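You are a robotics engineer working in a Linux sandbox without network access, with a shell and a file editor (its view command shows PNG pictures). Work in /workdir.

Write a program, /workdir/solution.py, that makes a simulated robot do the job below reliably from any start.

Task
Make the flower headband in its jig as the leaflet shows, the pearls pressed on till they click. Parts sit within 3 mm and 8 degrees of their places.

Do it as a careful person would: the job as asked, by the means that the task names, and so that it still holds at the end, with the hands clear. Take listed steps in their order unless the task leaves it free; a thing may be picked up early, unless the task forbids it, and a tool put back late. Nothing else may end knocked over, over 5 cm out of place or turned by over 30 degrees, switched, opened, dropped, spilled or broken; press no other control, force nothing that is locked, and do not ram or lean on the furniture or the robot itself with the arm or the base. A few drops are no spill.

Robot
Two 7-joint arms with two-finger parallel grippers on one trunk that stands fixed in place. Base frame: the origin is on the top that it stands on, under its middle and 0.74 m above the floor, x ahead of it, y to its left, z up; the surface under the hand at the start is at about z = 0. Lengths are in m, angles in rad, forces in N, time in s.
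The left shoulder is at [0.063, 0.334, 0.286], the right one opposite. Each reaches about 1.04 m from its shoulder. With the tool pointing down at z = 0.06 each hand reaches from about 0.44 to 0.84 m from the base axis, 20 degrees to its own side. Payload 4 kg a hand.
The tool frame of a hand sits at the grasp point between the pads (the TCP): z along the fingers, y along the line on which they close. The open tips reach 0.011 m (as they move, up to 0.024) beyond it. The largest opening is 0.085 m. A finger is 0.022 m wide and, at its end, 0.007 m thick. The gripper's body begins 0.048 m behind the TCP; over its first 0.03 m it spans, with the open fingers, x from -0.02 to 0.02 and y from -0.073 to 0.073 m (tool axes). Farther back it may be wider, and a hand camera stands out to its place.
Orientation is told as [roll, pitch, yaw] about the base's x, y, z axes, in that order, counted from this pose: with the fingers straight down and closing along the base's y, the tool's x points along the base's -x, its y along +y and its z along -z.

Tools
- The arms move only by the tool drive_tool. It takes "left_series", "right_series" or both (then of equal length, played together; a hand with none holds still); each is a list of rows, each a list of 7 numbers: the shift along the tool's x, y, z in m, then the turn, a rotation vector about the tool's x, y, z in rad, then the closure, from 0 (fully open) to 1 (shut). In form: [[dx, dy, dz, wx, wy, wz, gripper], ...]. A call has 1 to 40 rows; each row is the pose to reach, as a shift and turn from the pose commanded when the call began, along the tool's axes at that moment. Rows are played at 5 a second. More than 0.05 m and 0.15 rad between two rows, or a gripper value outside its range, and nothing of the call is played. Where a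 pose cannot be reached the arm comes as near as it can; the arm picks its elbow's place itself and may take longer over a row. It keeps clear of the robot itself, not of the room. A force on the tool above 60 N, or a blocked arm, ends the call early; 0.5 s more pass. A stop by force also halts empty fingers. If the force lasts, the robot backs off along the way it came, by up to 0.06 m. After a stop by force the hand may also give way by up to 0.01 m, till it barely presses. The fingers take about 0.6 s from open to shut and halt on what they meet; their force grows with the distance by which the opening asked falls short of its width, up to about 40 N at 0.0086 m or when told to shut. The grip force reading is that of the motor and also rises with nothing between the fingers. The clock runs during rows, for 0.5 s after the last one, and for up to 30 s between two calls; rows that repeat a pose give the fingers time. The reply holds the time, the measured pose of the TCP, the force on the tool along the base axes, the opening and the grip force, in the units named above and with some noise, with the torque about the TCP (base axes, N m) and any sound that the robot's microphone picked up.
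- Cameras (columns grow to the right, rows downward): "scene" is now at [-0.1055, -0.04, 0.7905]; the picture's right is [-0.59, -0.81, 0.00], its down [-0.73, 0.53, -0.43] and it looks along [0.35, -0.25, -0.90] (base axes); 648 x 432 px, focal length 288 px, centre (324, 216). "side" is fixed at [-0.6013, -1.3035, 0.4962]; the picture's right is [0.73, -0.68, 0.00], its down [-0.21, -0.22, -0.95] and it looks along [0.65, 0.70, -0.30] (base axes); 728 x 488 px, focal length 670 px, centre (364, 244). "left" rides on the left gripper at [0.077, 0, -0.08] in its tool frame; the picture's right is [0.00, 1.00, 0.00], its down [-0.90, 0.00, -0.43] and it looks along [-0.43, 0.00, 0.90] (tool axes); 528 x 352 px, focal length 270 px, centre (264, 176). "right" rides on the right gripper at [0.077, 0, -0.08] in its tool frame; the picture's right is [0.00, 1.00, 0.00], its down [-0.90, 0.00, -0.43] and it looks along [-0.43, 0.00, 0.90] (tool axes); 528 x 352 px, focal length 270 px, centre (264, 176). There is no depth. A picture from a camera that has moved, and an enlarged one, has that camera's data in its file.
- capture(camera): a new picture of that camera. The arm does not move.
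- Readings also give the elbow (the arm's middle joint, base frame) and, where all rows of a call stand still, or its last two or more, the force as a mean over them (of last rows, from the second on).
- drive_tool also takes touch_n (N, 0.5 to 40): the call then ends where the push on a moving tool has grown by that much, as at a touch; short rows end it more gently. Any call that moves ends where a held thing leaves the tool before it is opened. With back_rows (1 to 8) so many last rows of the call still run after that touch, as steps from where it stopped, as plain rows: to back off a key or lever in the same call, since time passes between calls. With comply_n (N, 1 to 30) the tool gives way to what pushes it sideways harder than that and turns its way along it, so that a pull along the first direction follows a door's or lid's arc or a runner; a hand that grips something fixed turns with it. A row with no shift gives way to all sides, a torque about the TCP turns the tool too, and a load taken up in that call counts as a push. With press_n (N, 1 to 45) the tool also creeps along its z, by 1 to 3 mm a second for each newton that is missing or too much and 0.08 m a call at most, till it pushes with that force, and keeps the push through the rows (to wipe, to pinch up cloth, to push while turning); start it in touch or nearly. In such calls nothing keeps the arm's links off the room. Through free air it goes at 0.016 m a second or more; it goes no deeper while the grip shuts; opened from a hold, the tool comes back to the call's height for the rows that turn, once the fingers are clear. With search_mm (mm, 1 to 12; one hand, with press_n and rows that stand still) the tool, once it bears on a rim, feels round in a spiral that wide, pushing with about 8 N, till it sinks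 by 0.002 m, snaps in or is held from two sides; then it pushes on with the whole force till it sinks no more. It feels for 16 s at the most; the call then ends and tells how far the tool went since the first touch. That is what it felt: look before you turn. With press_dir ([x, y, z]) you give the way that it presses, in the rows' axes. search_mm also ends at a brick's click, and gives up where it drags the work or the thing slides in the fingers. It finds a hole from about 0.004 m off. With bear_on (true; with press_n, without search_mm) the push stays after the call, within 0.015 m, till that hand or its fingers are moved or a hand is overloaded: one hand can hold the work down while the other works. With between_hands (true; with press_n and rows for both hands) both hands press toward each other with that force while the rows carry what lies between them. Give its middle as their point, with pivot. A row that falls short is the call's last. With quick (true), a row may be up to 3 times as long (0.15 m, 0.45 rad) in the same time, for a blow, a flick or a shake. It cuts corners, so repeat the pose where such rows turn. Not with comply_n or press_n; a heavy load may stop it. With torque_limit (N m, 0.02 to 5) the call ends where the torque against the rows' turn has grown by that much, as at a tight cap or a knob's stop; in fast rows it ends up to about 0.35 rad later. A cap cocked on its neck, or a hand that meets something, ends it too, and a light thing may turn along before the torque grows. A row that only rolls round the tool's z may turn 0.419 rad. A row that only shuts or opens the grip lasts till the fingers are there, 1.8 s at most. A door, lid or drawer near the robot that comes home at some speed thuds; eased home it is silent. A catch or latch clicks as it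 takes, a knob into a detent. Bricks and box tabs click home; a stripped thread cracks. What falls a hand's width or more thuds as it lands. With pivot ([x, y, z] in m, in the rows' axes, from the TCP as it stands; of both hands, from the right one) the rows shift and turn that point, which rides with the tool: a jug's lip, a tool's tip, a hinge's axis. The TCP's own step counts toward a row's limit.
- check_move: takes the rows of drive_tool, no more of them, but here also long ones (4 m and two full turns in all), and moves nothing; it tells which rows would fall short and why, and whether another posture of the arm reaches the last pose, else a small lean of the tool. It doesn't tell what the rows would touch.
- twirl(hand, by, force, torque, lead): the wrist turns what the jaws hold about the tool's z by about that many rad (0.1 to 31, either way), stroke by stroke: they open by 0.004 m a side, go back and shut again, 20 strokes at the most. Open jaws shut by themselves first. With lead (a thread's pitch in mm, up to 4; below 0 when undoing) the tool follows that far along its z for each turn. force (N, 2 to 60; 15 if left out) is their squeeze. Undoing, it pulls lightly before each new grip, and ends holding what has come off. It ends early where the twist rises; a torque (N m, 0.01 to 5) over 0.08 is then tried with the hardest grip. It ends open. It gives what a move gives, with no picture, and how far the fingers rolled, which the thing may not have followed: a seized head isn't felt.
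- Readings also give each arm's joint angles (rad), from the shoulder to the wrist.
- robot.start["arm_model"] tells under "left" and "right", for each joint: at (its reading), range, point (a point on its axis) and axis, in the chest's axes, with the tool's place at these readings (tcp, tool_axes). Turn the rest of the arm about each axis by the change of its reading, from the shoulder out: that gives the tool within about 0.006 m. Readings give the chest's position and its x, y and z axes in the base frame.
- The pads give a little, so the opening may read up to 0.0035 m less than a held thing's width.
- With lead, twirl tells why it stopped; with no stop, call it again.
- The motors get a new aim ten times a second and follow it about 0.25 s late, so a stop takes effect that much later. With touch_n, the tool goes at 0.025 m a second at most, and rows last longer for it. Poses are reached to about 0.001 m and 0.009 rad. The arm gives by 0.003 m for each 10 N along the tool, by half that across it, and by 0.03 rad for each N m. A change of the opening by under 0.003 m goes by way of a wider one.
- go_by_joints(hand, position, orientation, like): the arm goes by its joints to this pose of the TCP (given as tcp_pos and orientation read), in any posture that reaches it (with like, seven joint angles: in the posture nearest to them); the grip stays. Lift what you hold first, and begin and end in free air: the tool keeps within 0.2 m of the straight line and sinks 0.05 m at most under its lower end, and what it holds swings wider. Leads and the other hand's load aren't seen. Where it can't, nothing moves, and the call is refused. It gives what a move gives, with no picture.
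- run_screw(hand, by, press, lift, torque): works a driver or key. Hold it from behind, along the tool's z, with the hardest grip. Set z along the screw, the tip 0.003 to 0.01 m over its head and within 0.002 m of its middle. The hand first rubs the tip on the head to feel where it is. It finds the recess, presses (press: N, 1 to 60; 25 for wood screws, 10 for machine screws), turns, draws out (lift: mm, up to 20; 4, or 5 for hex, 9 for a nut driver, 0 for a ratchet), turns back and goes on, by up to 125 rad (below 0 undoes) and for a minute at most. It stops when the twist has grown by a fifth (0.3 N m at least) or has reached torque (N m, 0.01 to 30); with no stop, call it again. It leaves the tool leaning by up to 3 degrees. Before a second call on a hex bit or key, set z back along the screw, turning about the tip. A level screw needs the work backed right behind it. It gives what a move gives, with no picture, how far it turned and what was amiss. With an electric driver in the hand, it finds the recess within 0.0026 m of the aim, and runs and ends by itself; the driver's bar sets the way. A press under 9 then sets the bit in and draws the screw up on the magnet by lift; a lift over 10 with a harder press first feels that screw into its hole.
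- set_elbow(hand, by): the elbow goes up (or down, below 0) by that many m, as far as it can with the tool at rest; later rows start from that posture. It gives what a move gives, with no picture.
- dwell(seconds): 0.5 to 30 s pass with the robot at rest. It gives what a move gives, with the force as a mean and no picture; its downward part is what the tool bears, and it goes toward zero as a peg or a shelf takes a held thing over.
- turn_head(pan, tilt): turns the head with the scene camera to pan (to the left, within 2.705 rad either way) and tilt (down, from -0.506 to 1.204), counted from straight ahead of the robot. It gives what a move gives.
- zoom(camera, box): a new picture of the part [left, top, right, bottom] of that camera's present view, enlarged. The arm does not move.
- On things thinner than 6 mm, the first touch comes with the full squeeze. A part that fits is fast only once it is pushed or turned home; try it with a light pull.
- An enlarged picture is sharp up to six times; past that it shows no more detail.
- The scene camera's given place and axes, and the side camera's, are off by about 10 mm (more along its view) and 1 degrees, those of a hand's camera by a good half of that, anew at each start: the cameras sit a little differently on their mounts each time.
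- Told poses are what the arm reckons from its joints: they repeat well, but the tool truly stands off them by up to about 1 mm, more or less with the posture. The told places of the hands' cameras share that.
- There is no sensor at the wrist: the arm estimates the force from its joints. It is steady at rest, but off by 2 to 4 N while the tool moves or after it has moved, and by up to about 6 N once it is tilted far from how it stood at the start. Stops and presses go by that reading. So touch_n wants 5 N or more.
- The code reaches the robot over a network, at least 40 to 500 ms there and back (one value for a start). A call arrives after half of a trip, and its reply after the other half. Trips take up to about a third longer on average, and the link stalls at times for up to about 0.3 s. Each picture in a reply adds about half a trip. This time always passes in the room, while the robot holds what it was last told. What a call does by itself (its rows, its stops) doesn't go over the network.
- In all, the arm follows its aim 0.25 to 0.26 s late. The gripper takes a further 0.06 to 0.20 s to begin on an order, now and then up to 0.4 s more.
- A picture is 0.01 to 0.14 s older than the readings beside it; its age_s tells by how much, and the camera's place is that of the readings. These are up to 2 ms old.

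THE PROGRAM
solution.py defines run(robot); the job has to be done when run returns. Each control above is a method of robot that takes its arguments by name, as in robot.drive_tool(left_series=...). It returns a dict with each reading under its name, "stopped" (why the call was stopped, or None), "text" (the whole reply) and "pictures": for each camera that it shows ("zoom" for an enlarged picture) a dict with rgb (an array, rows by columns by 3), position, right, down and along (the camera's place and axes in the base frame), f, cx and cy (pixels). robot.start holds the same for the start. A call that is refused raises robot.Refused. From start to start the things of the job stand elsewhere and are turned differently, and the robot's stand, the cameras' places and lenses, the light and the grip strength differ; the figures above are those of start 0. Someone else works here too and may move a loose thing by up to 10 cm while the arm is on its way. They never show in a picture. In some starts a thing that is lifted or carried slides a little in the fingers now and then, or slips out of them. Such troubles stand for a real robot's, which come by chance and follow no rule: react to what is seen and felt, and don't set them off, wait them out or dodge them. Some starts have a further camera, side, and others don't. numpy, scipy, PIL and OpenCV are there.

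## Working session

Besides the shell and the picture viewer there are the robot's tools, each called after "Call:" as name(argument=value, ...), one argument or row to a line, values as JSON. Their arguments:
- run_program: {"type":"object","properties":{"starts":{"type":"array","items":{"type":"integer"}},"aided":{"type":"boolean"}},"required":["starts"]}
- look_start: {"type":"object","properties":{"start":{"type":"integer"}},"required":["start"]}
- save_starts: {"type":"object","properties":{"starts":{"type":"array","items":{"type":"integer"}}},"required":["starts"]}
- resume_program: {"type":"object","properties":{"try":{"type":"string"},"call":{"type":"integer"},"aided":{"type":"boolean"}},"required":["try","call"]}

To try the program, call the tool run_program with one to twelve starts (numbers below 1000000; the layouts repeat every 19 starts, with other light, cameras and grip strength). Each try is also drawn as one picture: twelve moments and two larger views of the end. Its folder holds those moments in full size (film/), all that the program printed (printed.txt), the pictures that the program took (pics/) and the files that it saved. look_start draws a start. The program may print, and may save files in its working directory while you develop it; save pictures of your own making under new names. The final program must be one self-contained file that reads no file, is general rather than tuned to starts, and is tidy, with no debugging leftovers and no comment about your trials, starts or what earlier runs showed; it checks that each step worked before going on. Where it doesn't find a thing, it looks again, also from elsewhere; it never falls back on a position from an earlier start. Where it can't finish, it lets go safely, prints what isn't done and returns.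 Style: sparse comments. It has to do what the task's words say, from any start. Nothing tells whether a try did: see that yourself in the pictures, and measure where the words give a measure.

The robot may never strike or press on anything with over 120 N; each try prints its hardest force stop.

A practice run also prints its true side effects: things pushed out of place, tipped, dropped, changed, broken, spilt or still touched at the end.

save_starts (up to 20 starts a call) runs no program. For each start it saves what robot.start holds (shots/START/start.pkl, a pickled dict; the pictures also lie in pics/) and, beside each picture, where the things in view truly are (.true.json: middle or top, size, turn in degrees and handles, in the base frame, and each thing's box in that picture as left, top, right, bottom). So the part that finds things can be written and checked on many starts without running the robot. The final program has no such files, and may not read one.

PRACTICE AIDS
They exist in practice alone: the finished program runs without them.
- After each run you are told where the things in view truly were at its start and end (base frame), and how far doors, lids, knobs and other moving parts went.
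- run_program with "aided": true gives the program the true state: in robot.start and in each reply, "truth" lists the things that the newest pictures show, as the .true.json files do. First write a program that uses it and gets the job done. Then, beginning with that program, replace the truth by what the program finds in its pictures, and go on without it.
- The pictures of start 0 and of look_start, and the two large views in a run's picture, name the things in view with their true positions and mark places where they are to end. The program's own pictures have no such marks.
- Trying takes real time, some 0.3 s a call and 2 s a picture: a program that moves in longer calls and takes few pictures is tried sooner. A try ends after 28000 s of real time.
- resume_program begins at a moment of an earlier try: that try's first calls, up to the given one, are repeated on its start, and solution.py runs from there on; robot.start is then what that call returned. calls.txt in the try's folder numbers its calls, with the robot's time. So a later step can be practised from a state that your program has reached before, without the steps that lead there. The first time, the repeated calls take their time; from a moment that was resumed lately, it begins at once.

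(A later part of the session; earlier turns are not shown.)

```bash
cd /workdir; grep -v "check:" runs/011_start1/printed.txt | cut -c1-230 | head -150
```

```text
  #12 t=6.5 l n=14 p=[381.7 389.5 399.9] w=85.1 F=[0.9, -0.7, -1.3] q=[-0.13  0.03  0.06  1.54 -0.01  1.58  1.85] el=[0.07 0.34 0.71]   
  #13 t=9.8 l n=13 p=[246.6 552.3 399.7] w=85.1 F=[0.9, -2.8, -2.0] q=[-0.47 -0.07  0.37  1.63  0.03  1.58  1.17] el=[0.03 0.32 0.71]   
  #15 t=14.1 r n=16 p=[ -40.1 -602.   400.1] w=85.1 F=[-1.0, -0.2, -0.3] q=[ 0.03 -0.67  1.    1.64  0.58  1.85 -2.09] el=[-0.2  -0.35  0.62]   
  #16 pic 0 scene make
  #17 pic 1 scene make
  #18 pic 2 scene make
  #19 pic 3 scene make
  #21 t=19.6 l n=14 p=[335.4 273.1 377.8] w=85.1 F=[1.2, -1.8, -1.6] q=[ 0.07 -0.07 -0.12  1.7  -0.    1.52  1.69] el=[0.03 0.34 0.7 ]   
  #22 t=22.9 l n=13 p=[278.  -70.3 193.8] w=85.1 F=[-0.3, -1.9, -0.8] q=[ 0.71  0.52 -0.53  1.64  0.29  1.06  1.81] el=[0.22 0.2  0.65]   
  #23 pic 4 left calibrate
  #24 pic 5 left calibrate
    fit0 calibrate arc x1 p=[272.07 -75.72  12.  ] yaw=-0.0 d=[-2.43 -0.72 -0.  ] [-0. -0. -0.] share=0.98/215 [ 0.03  1.79 -8.76 10.11 -0.   -0.07] 
  #26 t=27.0 l n=11 p=[359.3 -75.1 125. ] w=85.1 F=[1.4, -0.5, -1.4] q=[ 0.81  0.66 -0.2   1.56  0.15  0.94  1.03] el=[0.24 0.15 0.62]   
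  #27 pic 6 left calibrate
    fit1 calibrate arc x2 p=[271.   -76.35  12.  ] yaw=-0.0 d=[-1.07 -0.63 -0.  ] [-0. -0. -0.] share=0.97/426 [-0.66 -0.44 -9.38  5.87  0.25 -0.3 ] 
  #29 t=29.6 l n=7 p=[164.  -70.9 172. ] w=85.1 F=[0.8, -2.0, -1.8] q=[ 1.17  0.41 -0.2   1.82  0.1   0.92  0.43] el=[0.13 0.18 0.67]   
  #30 pic 7 left calibrate
    fit2 calibrate arc x3 p=[270.91 -76.11  12.  ] yaw=0.0 d=[-0.09  0.24 -0.  ] [ 0. -0.  0.] share=0.97/638 [-0.66 -0.8  -9.34  4.89  0.32  3.37] 
  #32 t=33.2 l n=11 p=[246.6 -52.2 116.3] w=85.1 F=[-1.3, -0.8, 0.3] q=[ 1.19  0.51  0.11  1.86 -0.07  0.77 -0.26] el=[0.14 0.14 0.65]   
  #33 pic 8 left calibrate
    fit3 calibrate arc x4 p=[270.79 -75.97  12.  ] yaw=0.0 d=[-0.12  0.14 -0.  ] [-0. -0.  0.] share=0.96/849 [-0.32 -0.14 -9.33  7.36 -0.08  2.15] 
  #35 t=36.8 l n=11 p=[278.5  18.6 161.3] w=85.1 F=[1.2, -1.8, -0.7] q=[ 1.28  0.36  0.43  1.96 -0.2   0.85 -1.  ] el=[0.11 0.19 0.68]   
  #36 pic 9 left calibrate
    fit4 calibrate arc x5 p=[270.87 -75.92  12.  ] yaw=0.0 d=[ 0.08  0.05 -0.  ] [-0.  0.  0.] share=0.97/1063 [-0.54 -0.37 -9.41  6.04  0.58  3.12] 
  #38 t=39.8 l n=8 p=[ 313.6 -151.8  125. ] w=85.1 F=[-0.6, -0.9, -1.6] q=[ 1.4   0.77  0.56  1.42 -0.43  1.07 -1.8 ] el=[0.12 0.04 0.59]   
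  #39 pic 10 left calibrate
    fit5 calibrate arc x6 p=[270.82 -75.79  12.  ] yaw=0.0 d=[-0.05  0.13 -0.  ] [-0.  0.  0.] share=0.92/1212 [-0.43  0.04 -9.19  7.34  0.39  2.33] 
    fit6 calibrate plate x6 p=[270.  -75.7  12. ] yaw=0.0 d=[-0.82  0.09  0.  ] [ 0.   -0.    0.04] share=0.26/108  
    fit7 calibrate arc x6 p=[270.83 -75.83  12.  ] yaw=0.0 d=[ 0.01 -0.04 -0.  ] [-0.  0. -0.] share=0.89/1180 [-0.48 -0.12 -9.26  6.83  0.49  2.64] 
  #41 t=45.1 l n=14 p=[305.3 349.4 337.7] w=85.1 F=[-0.5, -3.1, -1.9] q=[ 1.11 -0.32  0.87  1.92  0.24  1.44 -2.15] el=[0.01 0.45 0.69]   
  #42 t=49.3 l n=14 p=[-38.6 603.2 400.3] w=85.1 F=[1.3, -1.1, -0.6] q=[ 0.01 -0.65  1.02  1.64  0.56  1.84 -2.06] el=[-0.19  0.34  0.62]   
  #44 t=54.8 r n=22 p=[265.5 -67.1 193. ] w=85.1 F=[-1.0, 1.6, 0.1] q=[ 0.98  0.21  0.1   2.03 -0.03  0.9  -1.92] el=[ 0.11 -0.26  0.7 ]   
  #45 pic 11 right calibrate
  #46 pic 12 right calibrate
    fit8 calibrate arc x1 p=[269.01 -77.71  12.  ] yaw=-2.0 d=[ 2.2  -0.81  0.  ] [0. 0. 0.] share=0.97/214 [ 0.09 -0.93  5.66  7.46 -2.18 -1.07] 
  #48 t=58.1 r n=8 p=[247.4   6.4 124.8] w=85.1 F=[-1.4, 0.4, 0.7] q=[ 0.99  0.43 -0.1   1.98  0.06  0.73 -1.38] el=[ 0.16 -0.19  0.67]   
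  #49 pic 13 right calibrate
    fit9 calibrate arc x2 p=[270.12 -76.34  12.  ] yaw=-2.0 d=[1.06 1.41 0.  ] [0. 0. 0.] share=0.96/387 [-1.93  0.8   6.05 11.68 -1.39  1.92] 
  #51 t=60.7 r n=6 p=[ 319.  -170.6  171.5] w=85.1 F=[-1.0, 0.7, -0.8] q=[ 0.29  0.2  -0.3   2.15  0.08  0.81 -0.38] el=[ 0.14 -0.31  0.7 ]   
  #52 pic 14 right calibrate
    fit10 calibrate arc x3 p=[270.33 -74.81  12.  ] yaw=-2.0 d=[0.16 1.54 0.  ] [-0. -0.  0.] share=0.96/598 [ -3.86   2.03   6.72  12.1    5.08 -11.71] 
  #54 t=64.3 r n=11 p=[ 261.1 -108.   116.4] w=85.1 F=[-0.7, 1.0, 0.0] q=[ 0.41  0.36 -0.53  2.23  0.31  0.62  0.15] el=[ 0.2  -0.28  0.68]   
  #55 pic 15 right calibrate
    fit11 calibrate arc x4 p=[270.41 -74.77  12.  ] yaw=-2.0 d=[0.08 0.04 0.  ] [-0. -0. -0.] share=0.96/799 [ -4.08   1.55   6.59  10.22   5.56 -11.12] 
  #57 t=67.9 r n=11 p=[ 184.6 -114.9  161.4] w=85.1 F=[0.1, 0.1, 0.9] q=[ 0.18  0.19 -0.96  2.29  0.23  0.75  1.06] el=[ 0.13 -0.32  0.7 ]   
  #58 pic 16 right calibrate
    fit12 calibrate arc x5 p=[270.38 -74.74  12.  ] yaw=-2.0 d=[-0.03  0.02  0.  ] [-0. -0.  0.] share=0.96/1013 [ -4.15   1.33   6.55   9.12   5.73 -10.66] 
  #60 t=70.5 r n=6 p=[332.3 -13.7 124.2] w=85.1 F=[0.0, -0.1, 0.0] q=[ 0.29  0.66 -0.85  1.85  0.62  0.92  1.44] el=[ 0.3  -0.26  0.62]   
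  #61 pic 17 right calibrate
    fit13 calibrate arc x6 p=[270.35 -74.79  12.  ] yaw=-2.0 d=[-0.03 -0.05  0.  ] [-0. -0. -0.] share=0.95/1208 [ -4.     1.42   6.62   9.44   5.34 -10.54] 
    fit14 calibrate plate x6 p=[269.15 -74.44  12.  ] yaw=0.2 d=[-1.21  0.31  0.  ] [-0.  -0.   2.2] share=0.27/107  
    fit15 calibrate arc x6 p=[270.35 -74.79  12.  ] yaw=0.2 d=[-0.  0.  0.] [-0. -0.  0.] share=0.95/1203 [ -4.02   1.42   6.62   9.49   5.41 -10.51] 
== band None t=70.5 call=61 leads {'band': [(np.float32(0.85), 219, 149)], 'blue': [(np.float64(0.65), 353, -274)], 'purple': [(np.float64(0.64), 218, -251)], 'green': [(np.float64(0.36), 272, -332)], 'yellow': [(np.float64(0.61),
  #63 t=75.8 r n=7 p=[235.5 144.  217.2] w=85.1 F=[-0.5, 0.6, -0.3] q=[ 0.73  0.7  -0.88  1.41  0.54  1.29  1.23] el=[ 0.26 -0.16  0.61]   
  #64 pic 18 right inspect
  #65 pic 19 right inspect
    fit16 inspect band x1 p=[213.37 147.57   0.05] yaw=166.8 d=[-2.09 -1.08 -3.95] [-0.   0.  -3.2] share=0.43/163   | truth d=[-0.07 -0.48  0.05] yaw=77.0 tilt=0
  plan right lean=0 hold=[  9.62 -60.74  25.92] w=0.005 twist=102->-32
  #68 t=79.3 r n=5 p=[218.2 208.6  86.1] w=18.8 F=[-0.9, 1.1, 0.2] q=[ 0.89  0.96 -0.79  1.36  0.7   1.11  1.3 ] el=[ 0.28 -0.07  0.53]   
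  #69 pic 20 right pick
    fit17 pick band x1 p=[213.45 147.7   -0.01] yaw=166.8 d=[-0.05 -0.14 -0.06] [-0.   -0.   -0.03] share=0.54/192   | truth d=[ 0.02 -0.35 -0.01] yaw=77.0 tilt=0
    fit18 pick band x2 p=[213.39 147.6   -0.13] yaw=166.8 d=[-0.02 -0.03 -0.18] [-0.  0.  0.] share=0.48/352   | truth d=[-0.04 -0.46 -0.13] yaw=77.0 tilt=0
    fit19 pick band x1 p=[213.44 147.71   0.  ] yaw=166.8 d=[-0.02 -0.12  0.  ] [-0.   -0.   -0.03] share=0.55/194   | truth d=[ 0.01 -0.34  0.  ] yaw=77.0 tilt=0
  #70 t=81.3 r n=4 p=[217.8 209.   46.1] w=18.8 F=[-0.4, -0.1, -0.4] q=[ 0.9   1.01 -0.76  1.39  0.74  1.03  1.27] el=[ 0.29 -0.06  0.51]   
      err=[ 0.13 -0.18  0.11] [-0.23  0.17 -0.1 ]
  #71 t=83.4 r n=7 p=[218.6 208.4  26.1] w=18.8 F=[0.1, -0.1, -0.5] q=[ 0.91  1.04 -0.74  1.4   0.76  0.99  1.26] el=[ 0.29 -0.05  0.5 ] {'touch_n': 8}  
      err=[ 0.93 -0.78  0.11] [-0.23  0.17 -0.1 ]
  #72 t=85.1 r n=3 p=[218.6 208.5  26.3] w=4.7 F=[-0.2, 0.5, -0.9] q=[ 0.91  1.04 -0.74  1.4   0.76  0.99  1.26] el=[ 0.29 -0.05  0.5 ]   
  #73 t=86.6 r n=4 p=[218.3 208.9  34. ] w=4.7 F=[0.0, 1.2, -0.4] q=[ 0.9   1.03 -0.74  1.39  0.75  1.01  1.26] el=[ 0.29 -0.05  0.51]   
      err=[ 0.63 -0.28  0.01] [-0.23  0.17 -0.1 ]
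  #74 t=88.1 r n=4 p=[218.  209.3  74.3] w=4.7 F=[0.3, 0.7, -1.0] q=[ 0.9   0.98 -0.78  1.36  0.71  1.09  1.29] el=[ 0.28 -0.06  0.53]   
      err=[0.33 0.12 0.31] [ 0.11  0.11 -0.16]
  #75 pic 21 right in_hand
    fit20 in_hand band x1 p=[213.89 146.7   47.47] yaw=167.5 d=[-0.41 -0.23  0.52] [-0.   -0.12 -0.62] share=0.87/160   | truth d=[ 0.37 -0.73 -0.53] yaw=78.0 tilt=0
  #77 t=92.2 r n=14 p=[268.9 -17.2  75.1] w=4.7 F=[0.0, 0.5, -0.8] q=[ 0.67  0.57 -0.43  2.05  0.4   0.6   0.12] el=[ 0.24 -0.2   0.64]   
  #78 t=95.5 r n=13 p=[ 279.1 -135.9   74.7] w=4.7 F=[-0.9, 1.7, -0.3] q=[ 0.68  0.41 -0.06  2.32  0.06  0.41 -0.64] el=[ 0.19 -0.23  0.67]   
  #79 t=96.8 r n=3 p=[ 279.7 -135.5   56.9] w=4.7 F=[-1.0, 0.7, 0.3] q=[ 0.69  0.46 -0.05  2.34  0.07  0.34 -0.64] el=[ 0.21 -0.22  0.66]   
      err=[0.39 0.11 0.24] [-0.11  0.05 -0.1 ]
  #80 pic 22 right in_hand
    fit21 in_hand band x1 p=[270.25 -75.43  29.95] yaw=0.4 d=[-0.08  0.3   0.13] [-0.    0.31 -0.2 ] share=0.63/116   | truth d=[ 0.25 -0.43 -0.05] yaw=-90.0 tilt=0
  #81 t=98.2 r n=2 p=[ 279.2 -136.    51.8] w=4.7 F=[-0.1, 0.7, 0.2] q=[ 0.68  0.48 -0.05  2.34  0.07  0.33 -0.64] el=[ 0.21 -0.21  0.66]   
      err=[-0.29 -0.74  0.01] [-0.11 -0.04  0.16]
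  #82 t=100.6 r n=8 p=[ 279.9 -135.6   39.4] w=4.7 F=[-0.4, -0.1, 0.4] q=[ 0.69  0.52 -0.04  2.34  0.07  0.28 -0.65] el=[ 0.22 -0.2   0.65] {'touch_n': 7}  
      err=[ 0.41 -0.34  0.11] [-0.11  0.02  0.1 ]
  #83 t=102.1 r n=3 p=[ 279.8 -135.6   39.4] w=12.7 F=[-0.5, -0.4, 0.9] q=[ 0.69  0.52 -0.04  2.34  0.07  0.28 -0.65] el=[ 0.22 -0.2   0.65]   
  #84 t=103.8 r n=5 p=[ 279.3 -135.5   99.6] w=12.7 F=[-0.2, 0.2, 0.3] q=[ 0.66  0.34 -0.07  2.29  0.04  0.52 -0.62] el=[ 0.17 -0.25  0.68]   
      err=[-0.19 -0.24  0.31] [-0.11  0.02  0.1 ]
  #86 t=105.8 r n=3 p=[248.1 -83.4 147.7] w=84.7 F=[-1.3, 1.1, -0.8] q=[ 0.8   0.25 -0.13  2.17  0.05  0.72 -0.71] el=[ 0.14 -0.26  0.69]   
  #87 pic 23 right seat_band
    fit22 seat_band band x1 p=[270.19 -75.18  12.  ] yaw=0.0 d=[-0.16 -0.39 -0.  ] [ 0.    0.   -0.18] share=0.56/194   | truth d=[ 0.19 -0.18  0.  ] yaw=-90.0 tilt=0
== blue right t=105.8 call=87 leads {'band': [], 'blue': [(np.float64(0.65), 353, -274)], 'purple': [(np.float64(0.64), 218, -251)], 'green': [(np.float64(0.36), 272, -332)], 'yellow': [(np.float64(0.61), 206, -319), (np.float64(0
  #89 t=108.9 r n=8 p=[ 321.9 -257.   142.4] w=84.7 F=[0.1, 1.6, 0.1] q=[ 0.4   0.18  0.16  2.29 -0.06  0.67 -0.72] el=[ 0.13 -0.3   0.7 ]   
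  #90 pic 24 right inspect
  #91 pic 25 right inspect
    fit23 inspect blue x1 p=[ 359.55 -268.47   21.03] yaw=-25.3 d=[-0.41 -0.28  4.03] [-0.    0.    0.26] share=1.00/85   | truth d=[ 0.55 -0.47 -1.97] yaw=-97.0 tilt=0
  plan right lean=0 hold=[ 0.    0.   17.92] w=0.038 twist=-37->-55
  #94 t=111.9 r n=3 p=[ 359.  -268.7   99. ] w=50.0 F=[-0.9, 0.7, -0.8] q=[ 0.31  0.36  0.14  2.25 -0.09  0.54 -0.54] el=[ 0.2  -0.29  0.68]   
  #95 pic 26 right pick
    fit24 pick blue x1 p=[ 359.82 -268.31   22.07] yaw=-25.3 d=[0.17 0.26 1.04] [ 0.   -0.   -0.02] share=1.00/85   | truth d=[ 0.82 -0.31 -0.93] yaw=-97.0 tilt=0
    fit25 pick blue x2 p=[ 359.72 -268.4    21.91] yaw=-25.3 d=[0.12 0.14 0.88] [ 0.   -0.   -0.01] share=1.00/170   | truth d=[ 0.72 -0.4  -1.09] yaw=-97.0 tilt=0
    fit26 pick blue x1 p=[ 360.25 -268.45   23.  ] yaw=-25.3 d=[ 0.5   0.18 -0.  ] [-0.   -0.   -0.02] share=1.00/85   | truth d=[ 1.25 -0.45 -0.  ] yaw=-97.0 tilt=0
  #96 t=113.6 r n=3 p=[ 359.7 -268.4   61.3] w=50.0 F=[-1.1, 0.7, 1.6] q=[ 0.28  0.46  0.11  2.29 -0.12  0.4  -0.52] el=[ 0.24 -0.28  0.66]   
      err=[-0.27 -0.16  0.25] [-0.29 -0.17 -0.02]
  #97 t=115.7 r n=7 p=[ 359.6 -268.5   40.7] w=50.0 F=[-0.8, 0.4, -0.2] q=[ 0.27  0.53  0.09  2.31 -0.14  0.32 -0.5 ] el=[ 0.27 -0.28  0.65] {'touch_n': 8}  
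      err=[-0.37 -0.26 -0.35] [-0.29 -0.17 -0.02]
  #98 t=117.5 r n=3 p=[ 359.7 -268.5   40.9] w=38.4 F=[-0.7, 0.8, -0.1] q=[ 0.27  0.53  0.09  2.31 -0.14  0.32 -0.5 ] el=[ 0.27 -0.28  0.65]   
  #99 t=118.8 r n=3 p=[ 360.3 -268.6   49. ] w=38.4 F=[-1.5, 0.8, -1.6] q=[ 0.27  0.5   0.1   2.3  -0.13  0.35 -0.51] el=[ 0.26 -0.28  0.66]   
      err=[ 0.33 -0.36 -0.05] [-0.29 -0.17 -0.02]
  #100 t=120.3 r n=4 p=[ 360.3 -268.4   89.4] w=38.4 F=[-0.3, 1.0, -0.4] q=[ 0.3   0.38  0.13  2.27 -0.1   0.5  -0.53] el=[ 0.21 -0.29  0.68]   
      err=[ 0.33 -0.16  0.35] [-0.17  0.   -0.14]
  #101 pic 27 right in_hand
    fit27 in_hand blue x1 p=[ 360.38 -268.44   70.81] yaw=-25.4 d=[-0.52 -0.17  0.67] [-0.   -0.48  0.1 ] share=1.00/63   | truth d=[ 0.38  0.56 -0.19] yaw=-97.0 tilt=0
  #103 t=122.5 r n=5 p=[ 303.5 -121.6   88. ] w=38.4 F=[-0.5, 0.5, -0.4] q=[ 0.78  0.41  0.1   2.23 -0.08  0.51 -0.93] el=[ 0.18 -0.22  0.67]   
  #104 pic 28 right thread
    fit28 in_hand blue x1 p=[ 303.71 -121.78   69.21] yaw=-18.2 d=[-0.74 -0.12  1.1 ] [ 0.   -1.4   0.09] share=0.97/62   | truth d=[-0.29  0.22 -0.79] yaw=-90.0 tilt=0
    fit29 find_post band x1 p=[271.17 -75.41  12.  ] yaw=-0.1 d=[ 0.98 -0.24 -0.  ] [-0.    0.   -0.08] share=0.64/109   | truth d=[ 1.17 -0.41 -0.  ] yaw=-90.0 tilt=0
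  #105 t=124.2 r n=3 p=[ 326.1 -129.1   76.2] w=38.4 F=[-1.0, 0.1, 0.4] q=[ 0.72  0.46  0.09  2.2  -0.09  0.49 -0.87] el=[ 0.2  -0.21  0.66]   
      err=[ 0.11 -0.44 -0.51] [ 0.  -0.   0.1]
  #106 t=125.5 r n=3 p=[ 326.1 -128.9   67.5] w=38.4 F=[-0.4, 1.1, 0.0] q=[ 0.71  0.48  0.09  2.21 -0.09  0.46 -0.86] el=[ 0.21 -0.21  0.66]   
      err=[ 0.11 -0.24 -0.21] [ 0.  -0.   0.1]
  #107 t=128.2 r n=10 p=[ 326.1 -128.9   49.8] w=38.4 F=[-1.1, -0.6, 0.6] q=[ 0.7   0.53  0.08  2.22 -0.1   0.4  -0.85] el=[ 0.22 -0.2   0.65] {'touch_n': 7}  
      err=[ 0.11 -0.24 -0.11] [ 0.   -0.    0.04]
  #108 t=129.9 r n=3 p=[ 326.2 -128.9   49.9] w=46.4 F=[-1.2, 0.2, 0.0] q=[ 0.7   0.53  0.08  2.22 -0.1   0.4  -0.85] el=[ 0.22 -0.2   0.65]   
  #109 t=131.6 r n=5 p=[ 325.7 -129.5  109.4] w=46.4 F=[-0.7, 0.1, -0.5] q=[ 0.73  0.37  0.11  2.16 -0.07  0.61 -0.88] el=[ 0.18 -0.23  0.68]   
      err=[-0.29 -0.84 -0.51] [0.11 0.   0.04]
  #110 pic 29 right thread
    fit30 thread blue x1 p=[ 326.53 -129.31   29.2 ] yaw=-16.7 d=[ 0.14 -0.32  0.2 ] [-0.3   0.75  1.29] share=1.00/85   | truth d=[ 0.53 -0.31  0.2 ] yaw=-89.0 tilt=0
== purple left t=131.6 call=110 leads {'band': [], 'blue': [], 'purple': [(np.float64(1.48), 220, -250)], 'green': [(np.float64(1.36), 280, -331)], 'yellow': [(np.float64(1.5), 271, -399), (np.float64(1.42), 209, -320)], 'pink': [
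  #112 t=135.8 r n=13 p=[ 219.1 -467.4  400.6] w=46.4 F=[-2.3, 1.0, -1.6] q=[ 0.15 -0.34  0.54  1.78  0.17  1.65 -1.29] el=[-0.07 -0.36  0.68]   
  #113 t=139.0 r n=12 p=[ -40.2 -602.1  400.3] w=46.4 F=[-0.5, 0.5, 0.1] q=[-0.2  -0.46  1.11  1.64  0.41  1.71 -1.55] el=[-0.12 -0.3   0.66]   
  #135 t=147.7 l n=18 p=[252.7 302.2 341.9] w=85.1 F=[0.6, -2.7, -2.3] q=[ 0.71 -0.32  0.45  1.98  0.07  1.47 -1.49] el=[-0.04  0.42  0.69]   
  #136 t=152.1 l n=18 p=[ 196.6 -249.9  145.7] w=85.1 F=[0.6, -2.4, -2.3] q=[ 1.31  0.84  0.05  1.11 -0.15  1.24 -1.22] el=[0.15 0.03 0.57]   
  #137 pic 30 left inspect
  #138 pic 31 left inspect
    fit31 inspect purple x1 p=[ 225.19 -252.03   23.87] yaw=-25.3 d=[0.87 0.83 6.87] [ 0.   -0.    0.15] share=1.00/85   | truth d=[ 0.19 -1.03  0.87] yaw=-97.0 tilt=0
  plan left lean=0 hold=[ 0.    0.   17.92] w=0.038 twist=85->71
  #141 t=154.9 l n=3 p=[ 224.7 -251.3  102. ] w=50.3 F=[0.1, -0.6, -0.2] q=[ 1.36  0.88  0.14  1.17 -0.13  1.1  -1.4 ] el=[0.13 0.01 0.55]   
  #142 pic 32 left pick
    fit32 pick purple x1 p=[ 225.45 -252.09   23.99] yaw=-25.4 d=[0.26 0.05 0.12] [-0.   -0.   -0.12] share=1.00/85   | truth d=[ 0.45 -1.09  0.99] yaw=-97.0 tilt=0
    fit33 pick purple x2 p=[ 225.07 -252.1    23.33] yaw=-25.4 d=[-0.07 -0.12 -0.54] [-0.    0.   -0.06] share=1.00/170   | truth d=[ 0.07 -1.1   0.33] yaw=-97.0 tilt=0
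    fit34 pick purple x1 p=[ 224.97 -252.18   23.  ] yaw=-25.5 d=[-0.06 -0.12  0.  ] [-0.    0.   -0.08] share=1.00/85   | truth d=[-0.03 -1.18  0.  ] yaw=-97.0 tilt=0
  #143 t=156.8 l n=4 p=[ 224.3 -252.1   61.2] w=50.3 F=[-0.6, -1.2, -1.1] q=[ 1.36  0.93  0.14  1.2  -0.13  1.02 -1.39] el=[0.14 0.   0.54]   
      err=[ 0.35 -0.11  0.5 ] [-0.   -0.29 -0.03]
  #144 t=158.9 l n=7 p=[ 224.  -251.9   40.7] w=50.3 F=[1.5, -1.3, -2.1] q=[ 1.36  0.96  0.13  1.21 -0.14  0.98 -1.39] el=[ 0.14 -0.01  0.53] {'touch_n': 8}  
      err=[0.05 0.09 0.  ] [-0.   -0.29 -0.03]
  #145 t=160.4 l n=3 p=[ 224.  -252.    40.9] w=38.4 F=[1.6, -1.0, -1.8] q=[ 1.36  0.96  0.13  1.21 -0.14  0.98 -1.39] el=[ 0.14 -0.01  0.53]   
  #146 t=161.9 l n=4 p=[ 224.2 -252.2   49.3] w=38.4 F=[0.6, 0.0, -1.3] q=[ 1.36  0.95  0.13  1.21 -0.14  1.   -1.39] el=[ 0.14 -0.    0.53]   
      err=[ 0.25 -0.21  0.6 ] [-0.   -0.17 -0.03]
  #147 t=163.4 l n=4 p=[ 224.  -251.9   89.4] w=38.4 F=[1.7, -2.5, -2.1] q=[ 1.36  0.9   0.14  1.18 -0.13  1.08 -1.4 ] el=[0.14 0.01 0.55]   
      err=[0.05 0.09 0.7 ] [-0.   -0.17 -0.03]
```

```bash
cd /workdir; grep -c "check:" runs/011_start1/printed.txt; grep -E "^==|plan|trying|Stopped|fit.* (in_hand|thread|find_post|seat_band)" runs/011_start1/printed.txt | cut -c1-200
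```

```text
35
== band None t=70.5 call=61 leads {'band': [(np.float32(0.85), 219, 149)], 'blue': [(np.float64(0.65), 353, -274)], 'purple': [(np.float64(0.64), 218, -251)], 'green': [(np.float64(0.36), 272, -332)],
  plan right lean=0 hold=[  9.62 -60.74  25.92] w=0.005 twist=102->-32
    fit20 in_hand band x1 p=[213.89 146.7   47.47] yaw=167.5 d=[-0.41 -0.23  0.52] [-0.   -0.12 -0.62] share=0.87/160   | truth d=[ 0.37 -0.73 -0.53] yaw=78.0 tilt=0
    fit21 in_hand band x1 p=[270.25 -75.43  29.95] yaw=0.4 d=[-0.08  0.3   0.13] [-0.    0.31 -0.2 ] share=0.63/116   | truth d=[ 0.25 -0.43 -0.05] yaw=-90.0 tilt=0
    fit22 seat_band band x1 p=[270.19 -75.18  12.  ] yaw=0.0 d=[-0.16 -0.39 -0.  ] [ 0.    0.   -0.18] share=0.56/194   | truth d=[ 0.19 -0.18  0.  ] yaw=-90.0 tilt=0
== blue right t=105.8 call=87 leads {'band': [], 'blue': [(np.float64(0.65), 353, -274)], 'purple': [(np.float64(0.64), 218, -251)], 'green': [(np.float64(0.36), 272, -332)], 'yellow': [(np.float64(0.
  plan right lean=0 hold=[ 0.    0.   17.92] w=0.038 twist=-37->-55
    fit27 in_hand blue x1 p=[ 360.38 -268.44   70.81] yaw=-25.4 d=[-0.52 -0.17  0.67] [-0.   -0.48  0.1 ] share=1.00/63   | truth d=[ 0.38  0.56 -0.19] yaw=-97.0 tilt=0
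    fit28 in_hand blue x1 p=[ 303.71 -121.78   69.21] yaw=-18.2 d=[-0.74 -0.12  1.1 ] [ 0.   -1.4   0.09] share=0.97/62   | truth d=[-0.29  0.22 -0.79] yaw=-90.0 tilt=0
    fit29 find_post band x1 p=[271.17 -75.41  12.  ] yaw=-0.1 d=[ 0.98 -0.24 -0.  ] [-0.    0.   -0.08] share=0.64/109   | truth d=[ 1.17 -0.41 -0.  ] yaw=-90.0 tilt=0
    fit30 thread blue x1 p=[ 326.53 -129.31   29.2 ] yaw=-16.7 d=[ 0.14 -0.32  0.2 ] [-0.3   0.75  1.29] share=1.00/85   | truth d=[ 0.53 -0.31  0.2 ] yaw=-89.0 tilt=0
== purple left t=131.6 call=110 leads {'band': [], 'blue': [], 'purple': [(np.float64(1.48), 220, -250)], 'green': [(np.float64(1.36), 280, -331)], 'yellow': [(np.float64(1.5), 271, -399), (np.float64
  plan left lean=0 hold=[ 0.    0.   17.92] w=0.038 twist=85->71
    fit35 in_hand purple x1 p=[ 224.65 -252.47   71.51] yaw=-25.5 d=[-0.14  0.05 -0.05] [-0.  -0.8 -0. ] share=0.93/57   | truth d=[ 0.65 -0.47 -0.49] yaw=-97.0 tilt=1
    fit36 in_hand purple x1 p=[305.41 -28.24  71.63] yaw=-18.4 d=[ 0.86  0.12 -1.2 ] [-0.   -0.83  0.01] share=0.93/57   | truth d=[ 1.41 -0.24  0.63] yaw=-90.0 tilt=1
    fit37 find_post band x1 p=[271.29 -76.34  12.  ] yaw=0.2 d=[ 1.1  -1.16 -0.  ] [0.   0.   0.19] share=0.78/120   | truth d=[ 0.29 -1.34 -0.  ] yaw=-90.0 tilt=0
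    fit38 thread purple x1 p=[327.34 -23.02  30.71] yaw=-18.0 d=[ 0.93 -0.1   1.71] [-0.75  0.66  0.02] share=0.95/81   | truth d=[ 1.34 -1.02  1.71] yaw=-90.0 tilt=0
== green middle t=175.9 call=157 leads {'band': [], 'blue': [], 'purple': [], 'green': [(np.float64(1.36), 280, -331)], 'yellow': [(np.float64(1.56), 213, -322), (np.float64(1.5), 271, -399)], 'pink':
  plan left lean=0 hold=[ 0.    0.   15.51] w=0.0533 twist=-26->-35
    fit43 in_hand green x1 p=[ 284.34 -327.66   71.54] yaw=-7.4 d=[0.18 0.15 0.23] [-0.   -0.26  0.14] share=0.88/99   | truth d=[ 0.34 -0.66  0.54] yaw=-97.0 tilt=1
    fit44 in_hand green x1 p=[347.3  -54.06  71.2 ] yaw=-0.7 d=[ 0.51  0.12 -0.12] [-0.   -0.31  0.44] share=0.90/88   | truth d=[ 1.3  -1.06  0.2 ] yaw=-90.0 tilt=1
    fit45 find_post band x1 p=[271.   -76.71  12.  ] yaw=0.1 d=[ 0.81 -1.53  0.  ] [-0.   -0.    0.08] share=0.66/61   | truth d=[ 1.   -1.71  0.  ] yaw=-90.0 tilt=0
    fit46 thread green x1 p=[347.77 -78.07  29.71] yaw=-0.2 d=[-0.24 -1.5   0.71] [ 1.16  0.81 -0.27] share=1.00/136   | truth d=[ 0.77 -2.07  0.71] yaw=-90.0 tilt=0
== yellow right t=204.8 call=180 leads {'band': [], 'blue': [], 'purple': [], 'green': [], 'yellow': [(np.float64(1.59), 275, -397), (np.float64(1.56), 213, -322)], 'pink': [(np.float64(1.43), 204, -3
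  plan right lean=6 hold=[ 1.33 -1.47 18.85] w=0.0266 twist=-7->4
    fit51 in_hand yellow x1 p=[ 275.98 -394.66   70.97] yaw=22.4 d=[-0.23 -0.2   0.96] [ 0.   -2.78  0.54] share=0.94/65   | truth d=[-0.02  0.34 -1.03] yaw=-97.0 tilt=1
    fit52 in_hand yellow x1 p=[ 308.78 -143.01   70.48] yaw=89.1 d=[-0.39 -0.15  0.92] [-0.   -4.49  0.76] share=0.93/62   | truth d=[-0.22 -0.01 -0.52] yaw=-30.0 tilt=1
    fit53 find_post blue x1 p=[ 325.05 -129.72   29.  ] yaw=-17.2 d=[-1.31 -0.82  0.  ] [-0.   0.  -0.5] share=0.95/81   | truth d=[0.05 0.28 0.  ] yaw=-89.0 tilt=0
    fit54 thread yellow x1 p=[ 325.36 -129.45   34.87] yaw=90.8 d=[ 0.28 -0.32 -0.13] [1.86 1.1  0.74] share=1.00/102   | truth d=[ 0.36  0.55 -0.13] yaw=-29.0 tilt=0
== yellow left t=242.3 call=206 leads {'band': [], 'blue': [], 'purple': [], 'green': [], 'yellow': [(np.float64(1.59), 214, -314)], 'pink': [(np.float64(1.48), 207, -383)], 'white': [(np.float64(1.56
  plan left lean=0 hold=[ 0.    0.   18.98] w=0.0266 twist=-21->-37
    fit59 in_hand yellow x1 p=[ 216.37 -319.55   71.21] yaw=23.1 d=[-0.63  0.1   0.49] [-0.   -2.59 -0.12] share=0.91/51   | truth d=[ 0.37 -0.55 -0.79] yaw=-97.0 tilt=2
    fit60 in_hand yellow x1 p=[325.08   0.64  70.39] yaw=29.8 d=[-0.64  0.13  0.28] [-0.   -1.77  0.1 ] share=0.93/52   | truth d=[ 1.08 -0.36 -0.61] yaw=-90.0 tilt=3
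    fit61 find_post purple x1 p=[326.62 -23.46  29.  ] yaw=-17.8 d=[-0.55 -0.64  0.  ] [0.   0.   0.15] share=0.71/60   | truth d=[ 0.62 -0.46  0.  ] yaw=-90.0 tilt=0
    fit62 thread yellow x1 p=[326.3  -23.53  34.77] yaw=29.7 d=[-0.31  0.1  -0.23] [ 0.73 -0.22 -0.31] share=1.00/102   | truth d=[ 1.3  -0.53 -0.23] yaw=-90.0 tilt=0
== pink middle t=283.2 call=233 leads {'band': [], 'blue': [], 'purple': [], 'green': [], 'yellow': [], 'pink': [(np.float64(1.48), 207, -383)], 'white': [(np.float64(1.56), 290, -259)], 'pearl': [(np
  plan left lean=6 hold=[ 0.9   1.55 17.03] w=0.0437 twist=-20->-38
    fit67 in_hand pink x1 p=[ 207.27 -385.97   70.39] yaw=22.1 d=[-1.07  0.12  0.88] [-0.   -1.31  0.44] share=0.92/66   | truth d=[ 0.27  0.03 -0.61] yaw=-98.0 tilt=1
    fit68 in_hand pink x1 p=[347.41 -52.95  71.3 ] yaw=29.7 d=[-0.62  0.13  0.32] [-0.   -1.63  0.36] share=0.77/50   | truth d=[ 0.41 -0.95  0.3 ] yaw=-90.0 tilt=1
    fit69 find_post green x1 p=[347.64 -77.68  29.  ] yaw=-0.5 d=[-0.13  0.39  0.  ] [ 0.    0.   -0.26] share=0.89/80   | truth d=[ 0.64 -1.68  0.  ] yaw=-90.0 tilt=0
    fit70 thread pink x1 p=[348.04 -77.74  34.71] yaw=29.4 d=[ 0.31 -0.25 -0.29] [-0.38  1.26 -0.66] share=0.95/97   | truth d=[ 1.04 -0.74 -0.29] yaw=-91.0 tilt=0
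== white middle t=310.5 call=256 leads {'band': [], 'blue': [], 'purple': [], 'green': [], 'yellow': [], 'pink': [], 'white': [(np.float64(1.56), 290, -259)], 'pearl': [(np.float32(1.25), 391, 146), (
  plan left lean=0 hold=[ 0.    0.   18.77] w=0.0295 twist=-29->-35
    fit75 in_hand white x1 p=[ 293.48 -261.29   71.66] yaw=-7.6 d=[ 0.15  0.11 -0.68] [-0.   -0.83  0.19] share=0.94/80   | truth d=[ 0.48 -1.29  0.66] yaw=-97.0 tilt=1
    fit76 in_hand white x1 p=[347.2  -54.05  71.86] yaw=-0.4 d=[ 0.53  0.07 -1.09] [-0.   -0.97  0.22] share=0.92/79   | truth d=[ 1.2  -2.05  0.86] yaw=-90.0 tilt=1
    fit77 find_post pink x1 p=[347.83 -77.55  35.  ] yaw=29.3 d=[-0.09  0.27 -0.  ] [-0.   0.  -0.1] share=0.92/89   | truth d=[ 0.83 -0.55 -0.  ] yaw=-91.0 tilt=0
    fit78 thread white x1 p=[347.09 -78.12  41.51] yaw=-0.4 d=[-0.74 -0.57  0.51] [ 1.21  0.51 -0.38] share=0.99/135   | truth d=[ 1.09 -1.12  0.51] yaw=-90.0 tilt=0
== pearl right t=335.8 call=279 leads {'band': [], 'blue': [], 'purple': [], 'green': [], 'yellow': [], 'pink': [], 'white': [], 'pearl': [(np.float32(1.25), 391, 146), (np.float32(1.23), 404, 46), (n
  plan left lean=0 hold=[ 0.    0.   19.45] w=0.016 twist=-31->-30
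    fit83 in_hand pearl x1 p=[382.75 148.72  75.62] yaw=0.1 d=[ 1.6   0.02 -1.54] [-0. -0. -0.] share=0.91/21   | truth d=[ 1.75 -2.28  1.62] yaw=101.0 tilt=0
    fit84 in_hand pearl x1 p=[ 325.02 -107.79   74.3 ] yaw=-29.9 d=[ 0.15  0.08 -0.3 ] [ 0. -0.  0.] share=0.96/22   | truth d=[ 1.02 -2.79  1.3 ] yaw=71.0 tilt=0
    fit85 find_post yellow x1 p=[ 324.75 -131.23   35.  ] yaw=89.9 d=[-1.78  0.64 -0.  ] [-0.  -0.  -0.9] share=0.98/100   | truth d=[ 0.75 -1.23  0.  ] yaw=-30.0 tilt=0
    fit86 thread pearl x1 p=[ 325.34 -132.67   48.5 ] yaw=-30.0 d=[ 1.23 -0.95  4.5 ] [-0. -0. -0.] share=0.94/68   | truth d=[ 0.34 -3.67  4.5 ] yaw=70.0 tilt=0
== pearl left t=364.8 call=303 leads {'band': [], 'blue': [], 'purple': [], 'green': [], 'yellow': [], 'pink': [], 'white': [], 'pearl': [(np.float32(1.85), 390, 100), (np.float32(1.23), 404, 46), (np
  plan left lean=0 hold=[ 0.    0.   19.45] w=0.016 twist=-100->-97
    fit91 in_hand pearl x1 p=[389.86  98.98  76.22] yaw=-0.2 d=[ 2.17  0.02 -2.31] [-0. -0. -0.] share=1.00/23   | truth d=[-0.14 -2.02  2.22] yaw=100.0 tilt=0
    fit92 in_hand pearl x1 p=[343.55 -11.03  77.79] yaw=-15.3 d=[ 2.16 -0.06 -3.68] [-0.  0. -0.] share=0.83/19   | truth d=[-2.45 -3.03  6.79] yaw=85.0 tilt=0
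    fit93 find_post yellow x1 p=[327.81 -23.52  35.  ] yaw=29.4 d=[ 1.31 -0.75 -0.  ] [ 0.    0.   -0.33] share=0.95/97   | truth d=[ 0.81 -0.52 -0.  ] yaw=-91.0 tilt=0
pearl: no click; trying again
  plan left lean=0 hold=[ 0.    0.   19.45] w=0.016 twist=-98->-97
    fit97 in_hand pearl x1 p=[334.52 -22.24  73.98] yaw=-0.2 d=[ 1.06 -0.01 -0.39] [ 0.  0. -0.] share=0.91/30   | truth d=[-0.48 -2.24  1.98] yaw=98.0 tilt=30
    fit98 in_hand pearl x1 p=[345.49 -10.93  74.48] yaw=-0.3 d=[ 0.77 -0.02  0.01] [ 0.  0. -0.] share=0.94/31   | truth d=[-0.51 -1.93  2.48] yaw=98.0 tilt=30
    fit99 find_post yellow x1 p=[328.08 -24.15  35.  ] yaw=28.8 d=[ 1.23 -1.42 -0.  ] [ 0.    0.   -0.87] share=0.94/96   | truth d=[ 1.08 -1.15 -0.  ] yaw=-91.0 tilt=0
pearl: no click; trying again
  plan left lean=0 hold=[ 0.    0.   19.45] w=0.016 twist=-97->-97
    fit103 in_hand pearl x1 p=[322.05 -25.25  76.45] yaw=-0.3 d=[ 2.92 -0.03 -2.39] [ 0.  0. -0.] share=0.93/25   | truth d=[-1.95 -2.25  3.45] yaw=105.0 tilt=0
    fit104 in_hand pearl x1 p=[346.02 -10.91  73.91] yaw=-0.3 d=[-0.31 -0.03  0.34] [-0. -0. -0.] share=0.80/20   | truth d=[-0.98 -2.91  3.91] yaw=105.0 tilt=0
    fit105 find_post yellow x1 p=[325.99 -23.84  35.  ] yaw=29.3 d=[-0.43 -0.11 -0.  ] [ 0.    0.   -0.36] share=0.97/99   | truth d=[ 0.99 -0.84 -0.  ] yaw=-91.0 tilt=0
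pearl: no click; trying again
  plan left lean=0 hold=[ 0.    0.   19.45] w=0.016 twist=-135->-97
    fit110 in_hand pearl x1 p=[397.89  -8.47  77.28] yaw=-0.5 d=[ 2.5  -0.03 -3.4 ] [ 0.  0. -0.] share=0.88/22   | truth d=[-2.11 -1.47  3.28] yaw=-161.0 tilt=0
    fit111 in_hand pearl x1 p=[343.17 -11.67  76.22] yaw=29.5 d=[ 1.51 -0.02 -2.57] [-0.  0. -0.] share=0.83/19   | truth d=[-2.83 -3.67  6.22] yaw=-131.0 tilt=0
    fit112 find_post yellow x1 p=[325.67 -23.35  35.  ] yaw=29.4 d=[-0.46  0.47 -0.  ] [ 0.    0.   -0.34] share=0.97/99   | truth d=[ 0.67 -1.35 -0.  ] yaw=-90.0 tilt=0
pearl: no click; trying again
  plan left lean=0 hold=[ 0.    0.   19.45] w=0.016 twist=-98->-97
    fit116 in_hand pearl x1 p=[331.91 -23.18  74.96] yaw=-0.4 d=[ 1.72  0.01 -0.38] [ 0. -0.  0.] share=1.00/29   | truth d=[-1.09 -2.18  2.96] yaw=-131.0 tilt=31
    fit117 in_hand pearl x1 p=[346.55 -11.13  73.04] yaw=-0.4 d=[-0.58 -0.04  0.73] [-0. -0. -0.] share=0.93/27   | truth d=[-0.45 -2.13  2.04] yaw=-131.0 tilt=31
    fit118 find_post yellow x1 p=[325.88 -23.11  35.  ] yaw=29.2 d=[-0.16  0.57 -0.  ] [ 0.    0.   -0.55] share=0.99/101   | truth d=[ 0.88 -1.11 -0.  ] yaw=-91.0 tilt=0
pearl: no click; trying again
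  plan left lean=0 hold=[ 0.    0.   19.45] w=0.016 twist=-97->-97
    fit122 in_hand pearl x1 p=[322.76 -25.97  75.47] yaw=-0.3 d=[ 2.06 -0.03 -1.56] [ 0.  0. -0.] share=0.93/25   | truth d=[-1.24 -2.97  3.47] yaw=-136.0 tilt=0
    fit123 in_hand pearl x1 p=[346.54 -10.23  72.99] yaw=-0.3 d=[-0.87 -0.04  1.  ] [-0. -0. -0.] share=0.85/23   | truth d=[-0.46 -2.23  2.99] yaw=-136.0 tilt=0
    fit124 find_post yellow x1 p=[326.28 -23.22  35.  ] yaw=29.8 d=[ 0.13  0.28 -0.  ] [0.   0.   0.06] share=0.98/100   | truth d=[ 1.28 -1.22 -0.  ] yaw=-90.0 tilt=0
pearl: no click; trying again
  plan left lean=0 hold=[ 0.    0.   19.45] w=0.016 twist=-98->-97
    fit128 in_hand pearl x1 p=[330.63 -23.01  78.43] yaw=-0.2 d=[ 2.8  -0.05 -4.58] [-0. -0.  0.] share=1.00/23   | truth d=[-2.37 -3.01  5.43] yaw=-125.0 tilt=34
    fit129 in_hand pearl x1 p=[342.   -11.43  75.21] yaw=-0.2 d=[ 1.59  0.01 -2.56] [ 0. -0.  0.] share=0.91/21   | truth d=[-4.   -3.43  8.21] yaw=-125.0 tilt=34
    fit130 find_post yellow x1 p=[325.72 -23.31  35.  ] yaw=30.6 d=[-0.4   0.48 -0.  ] [0.   0.   0.93] share=0.96/98   | truth d=[ 0.72 -1.31 -0.  ] yaw=-89.0 tilt=0
pearl: no click; trying again
Stopped: the pearl part would not go on. Not done: pearl (left), pearl (middle)
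```

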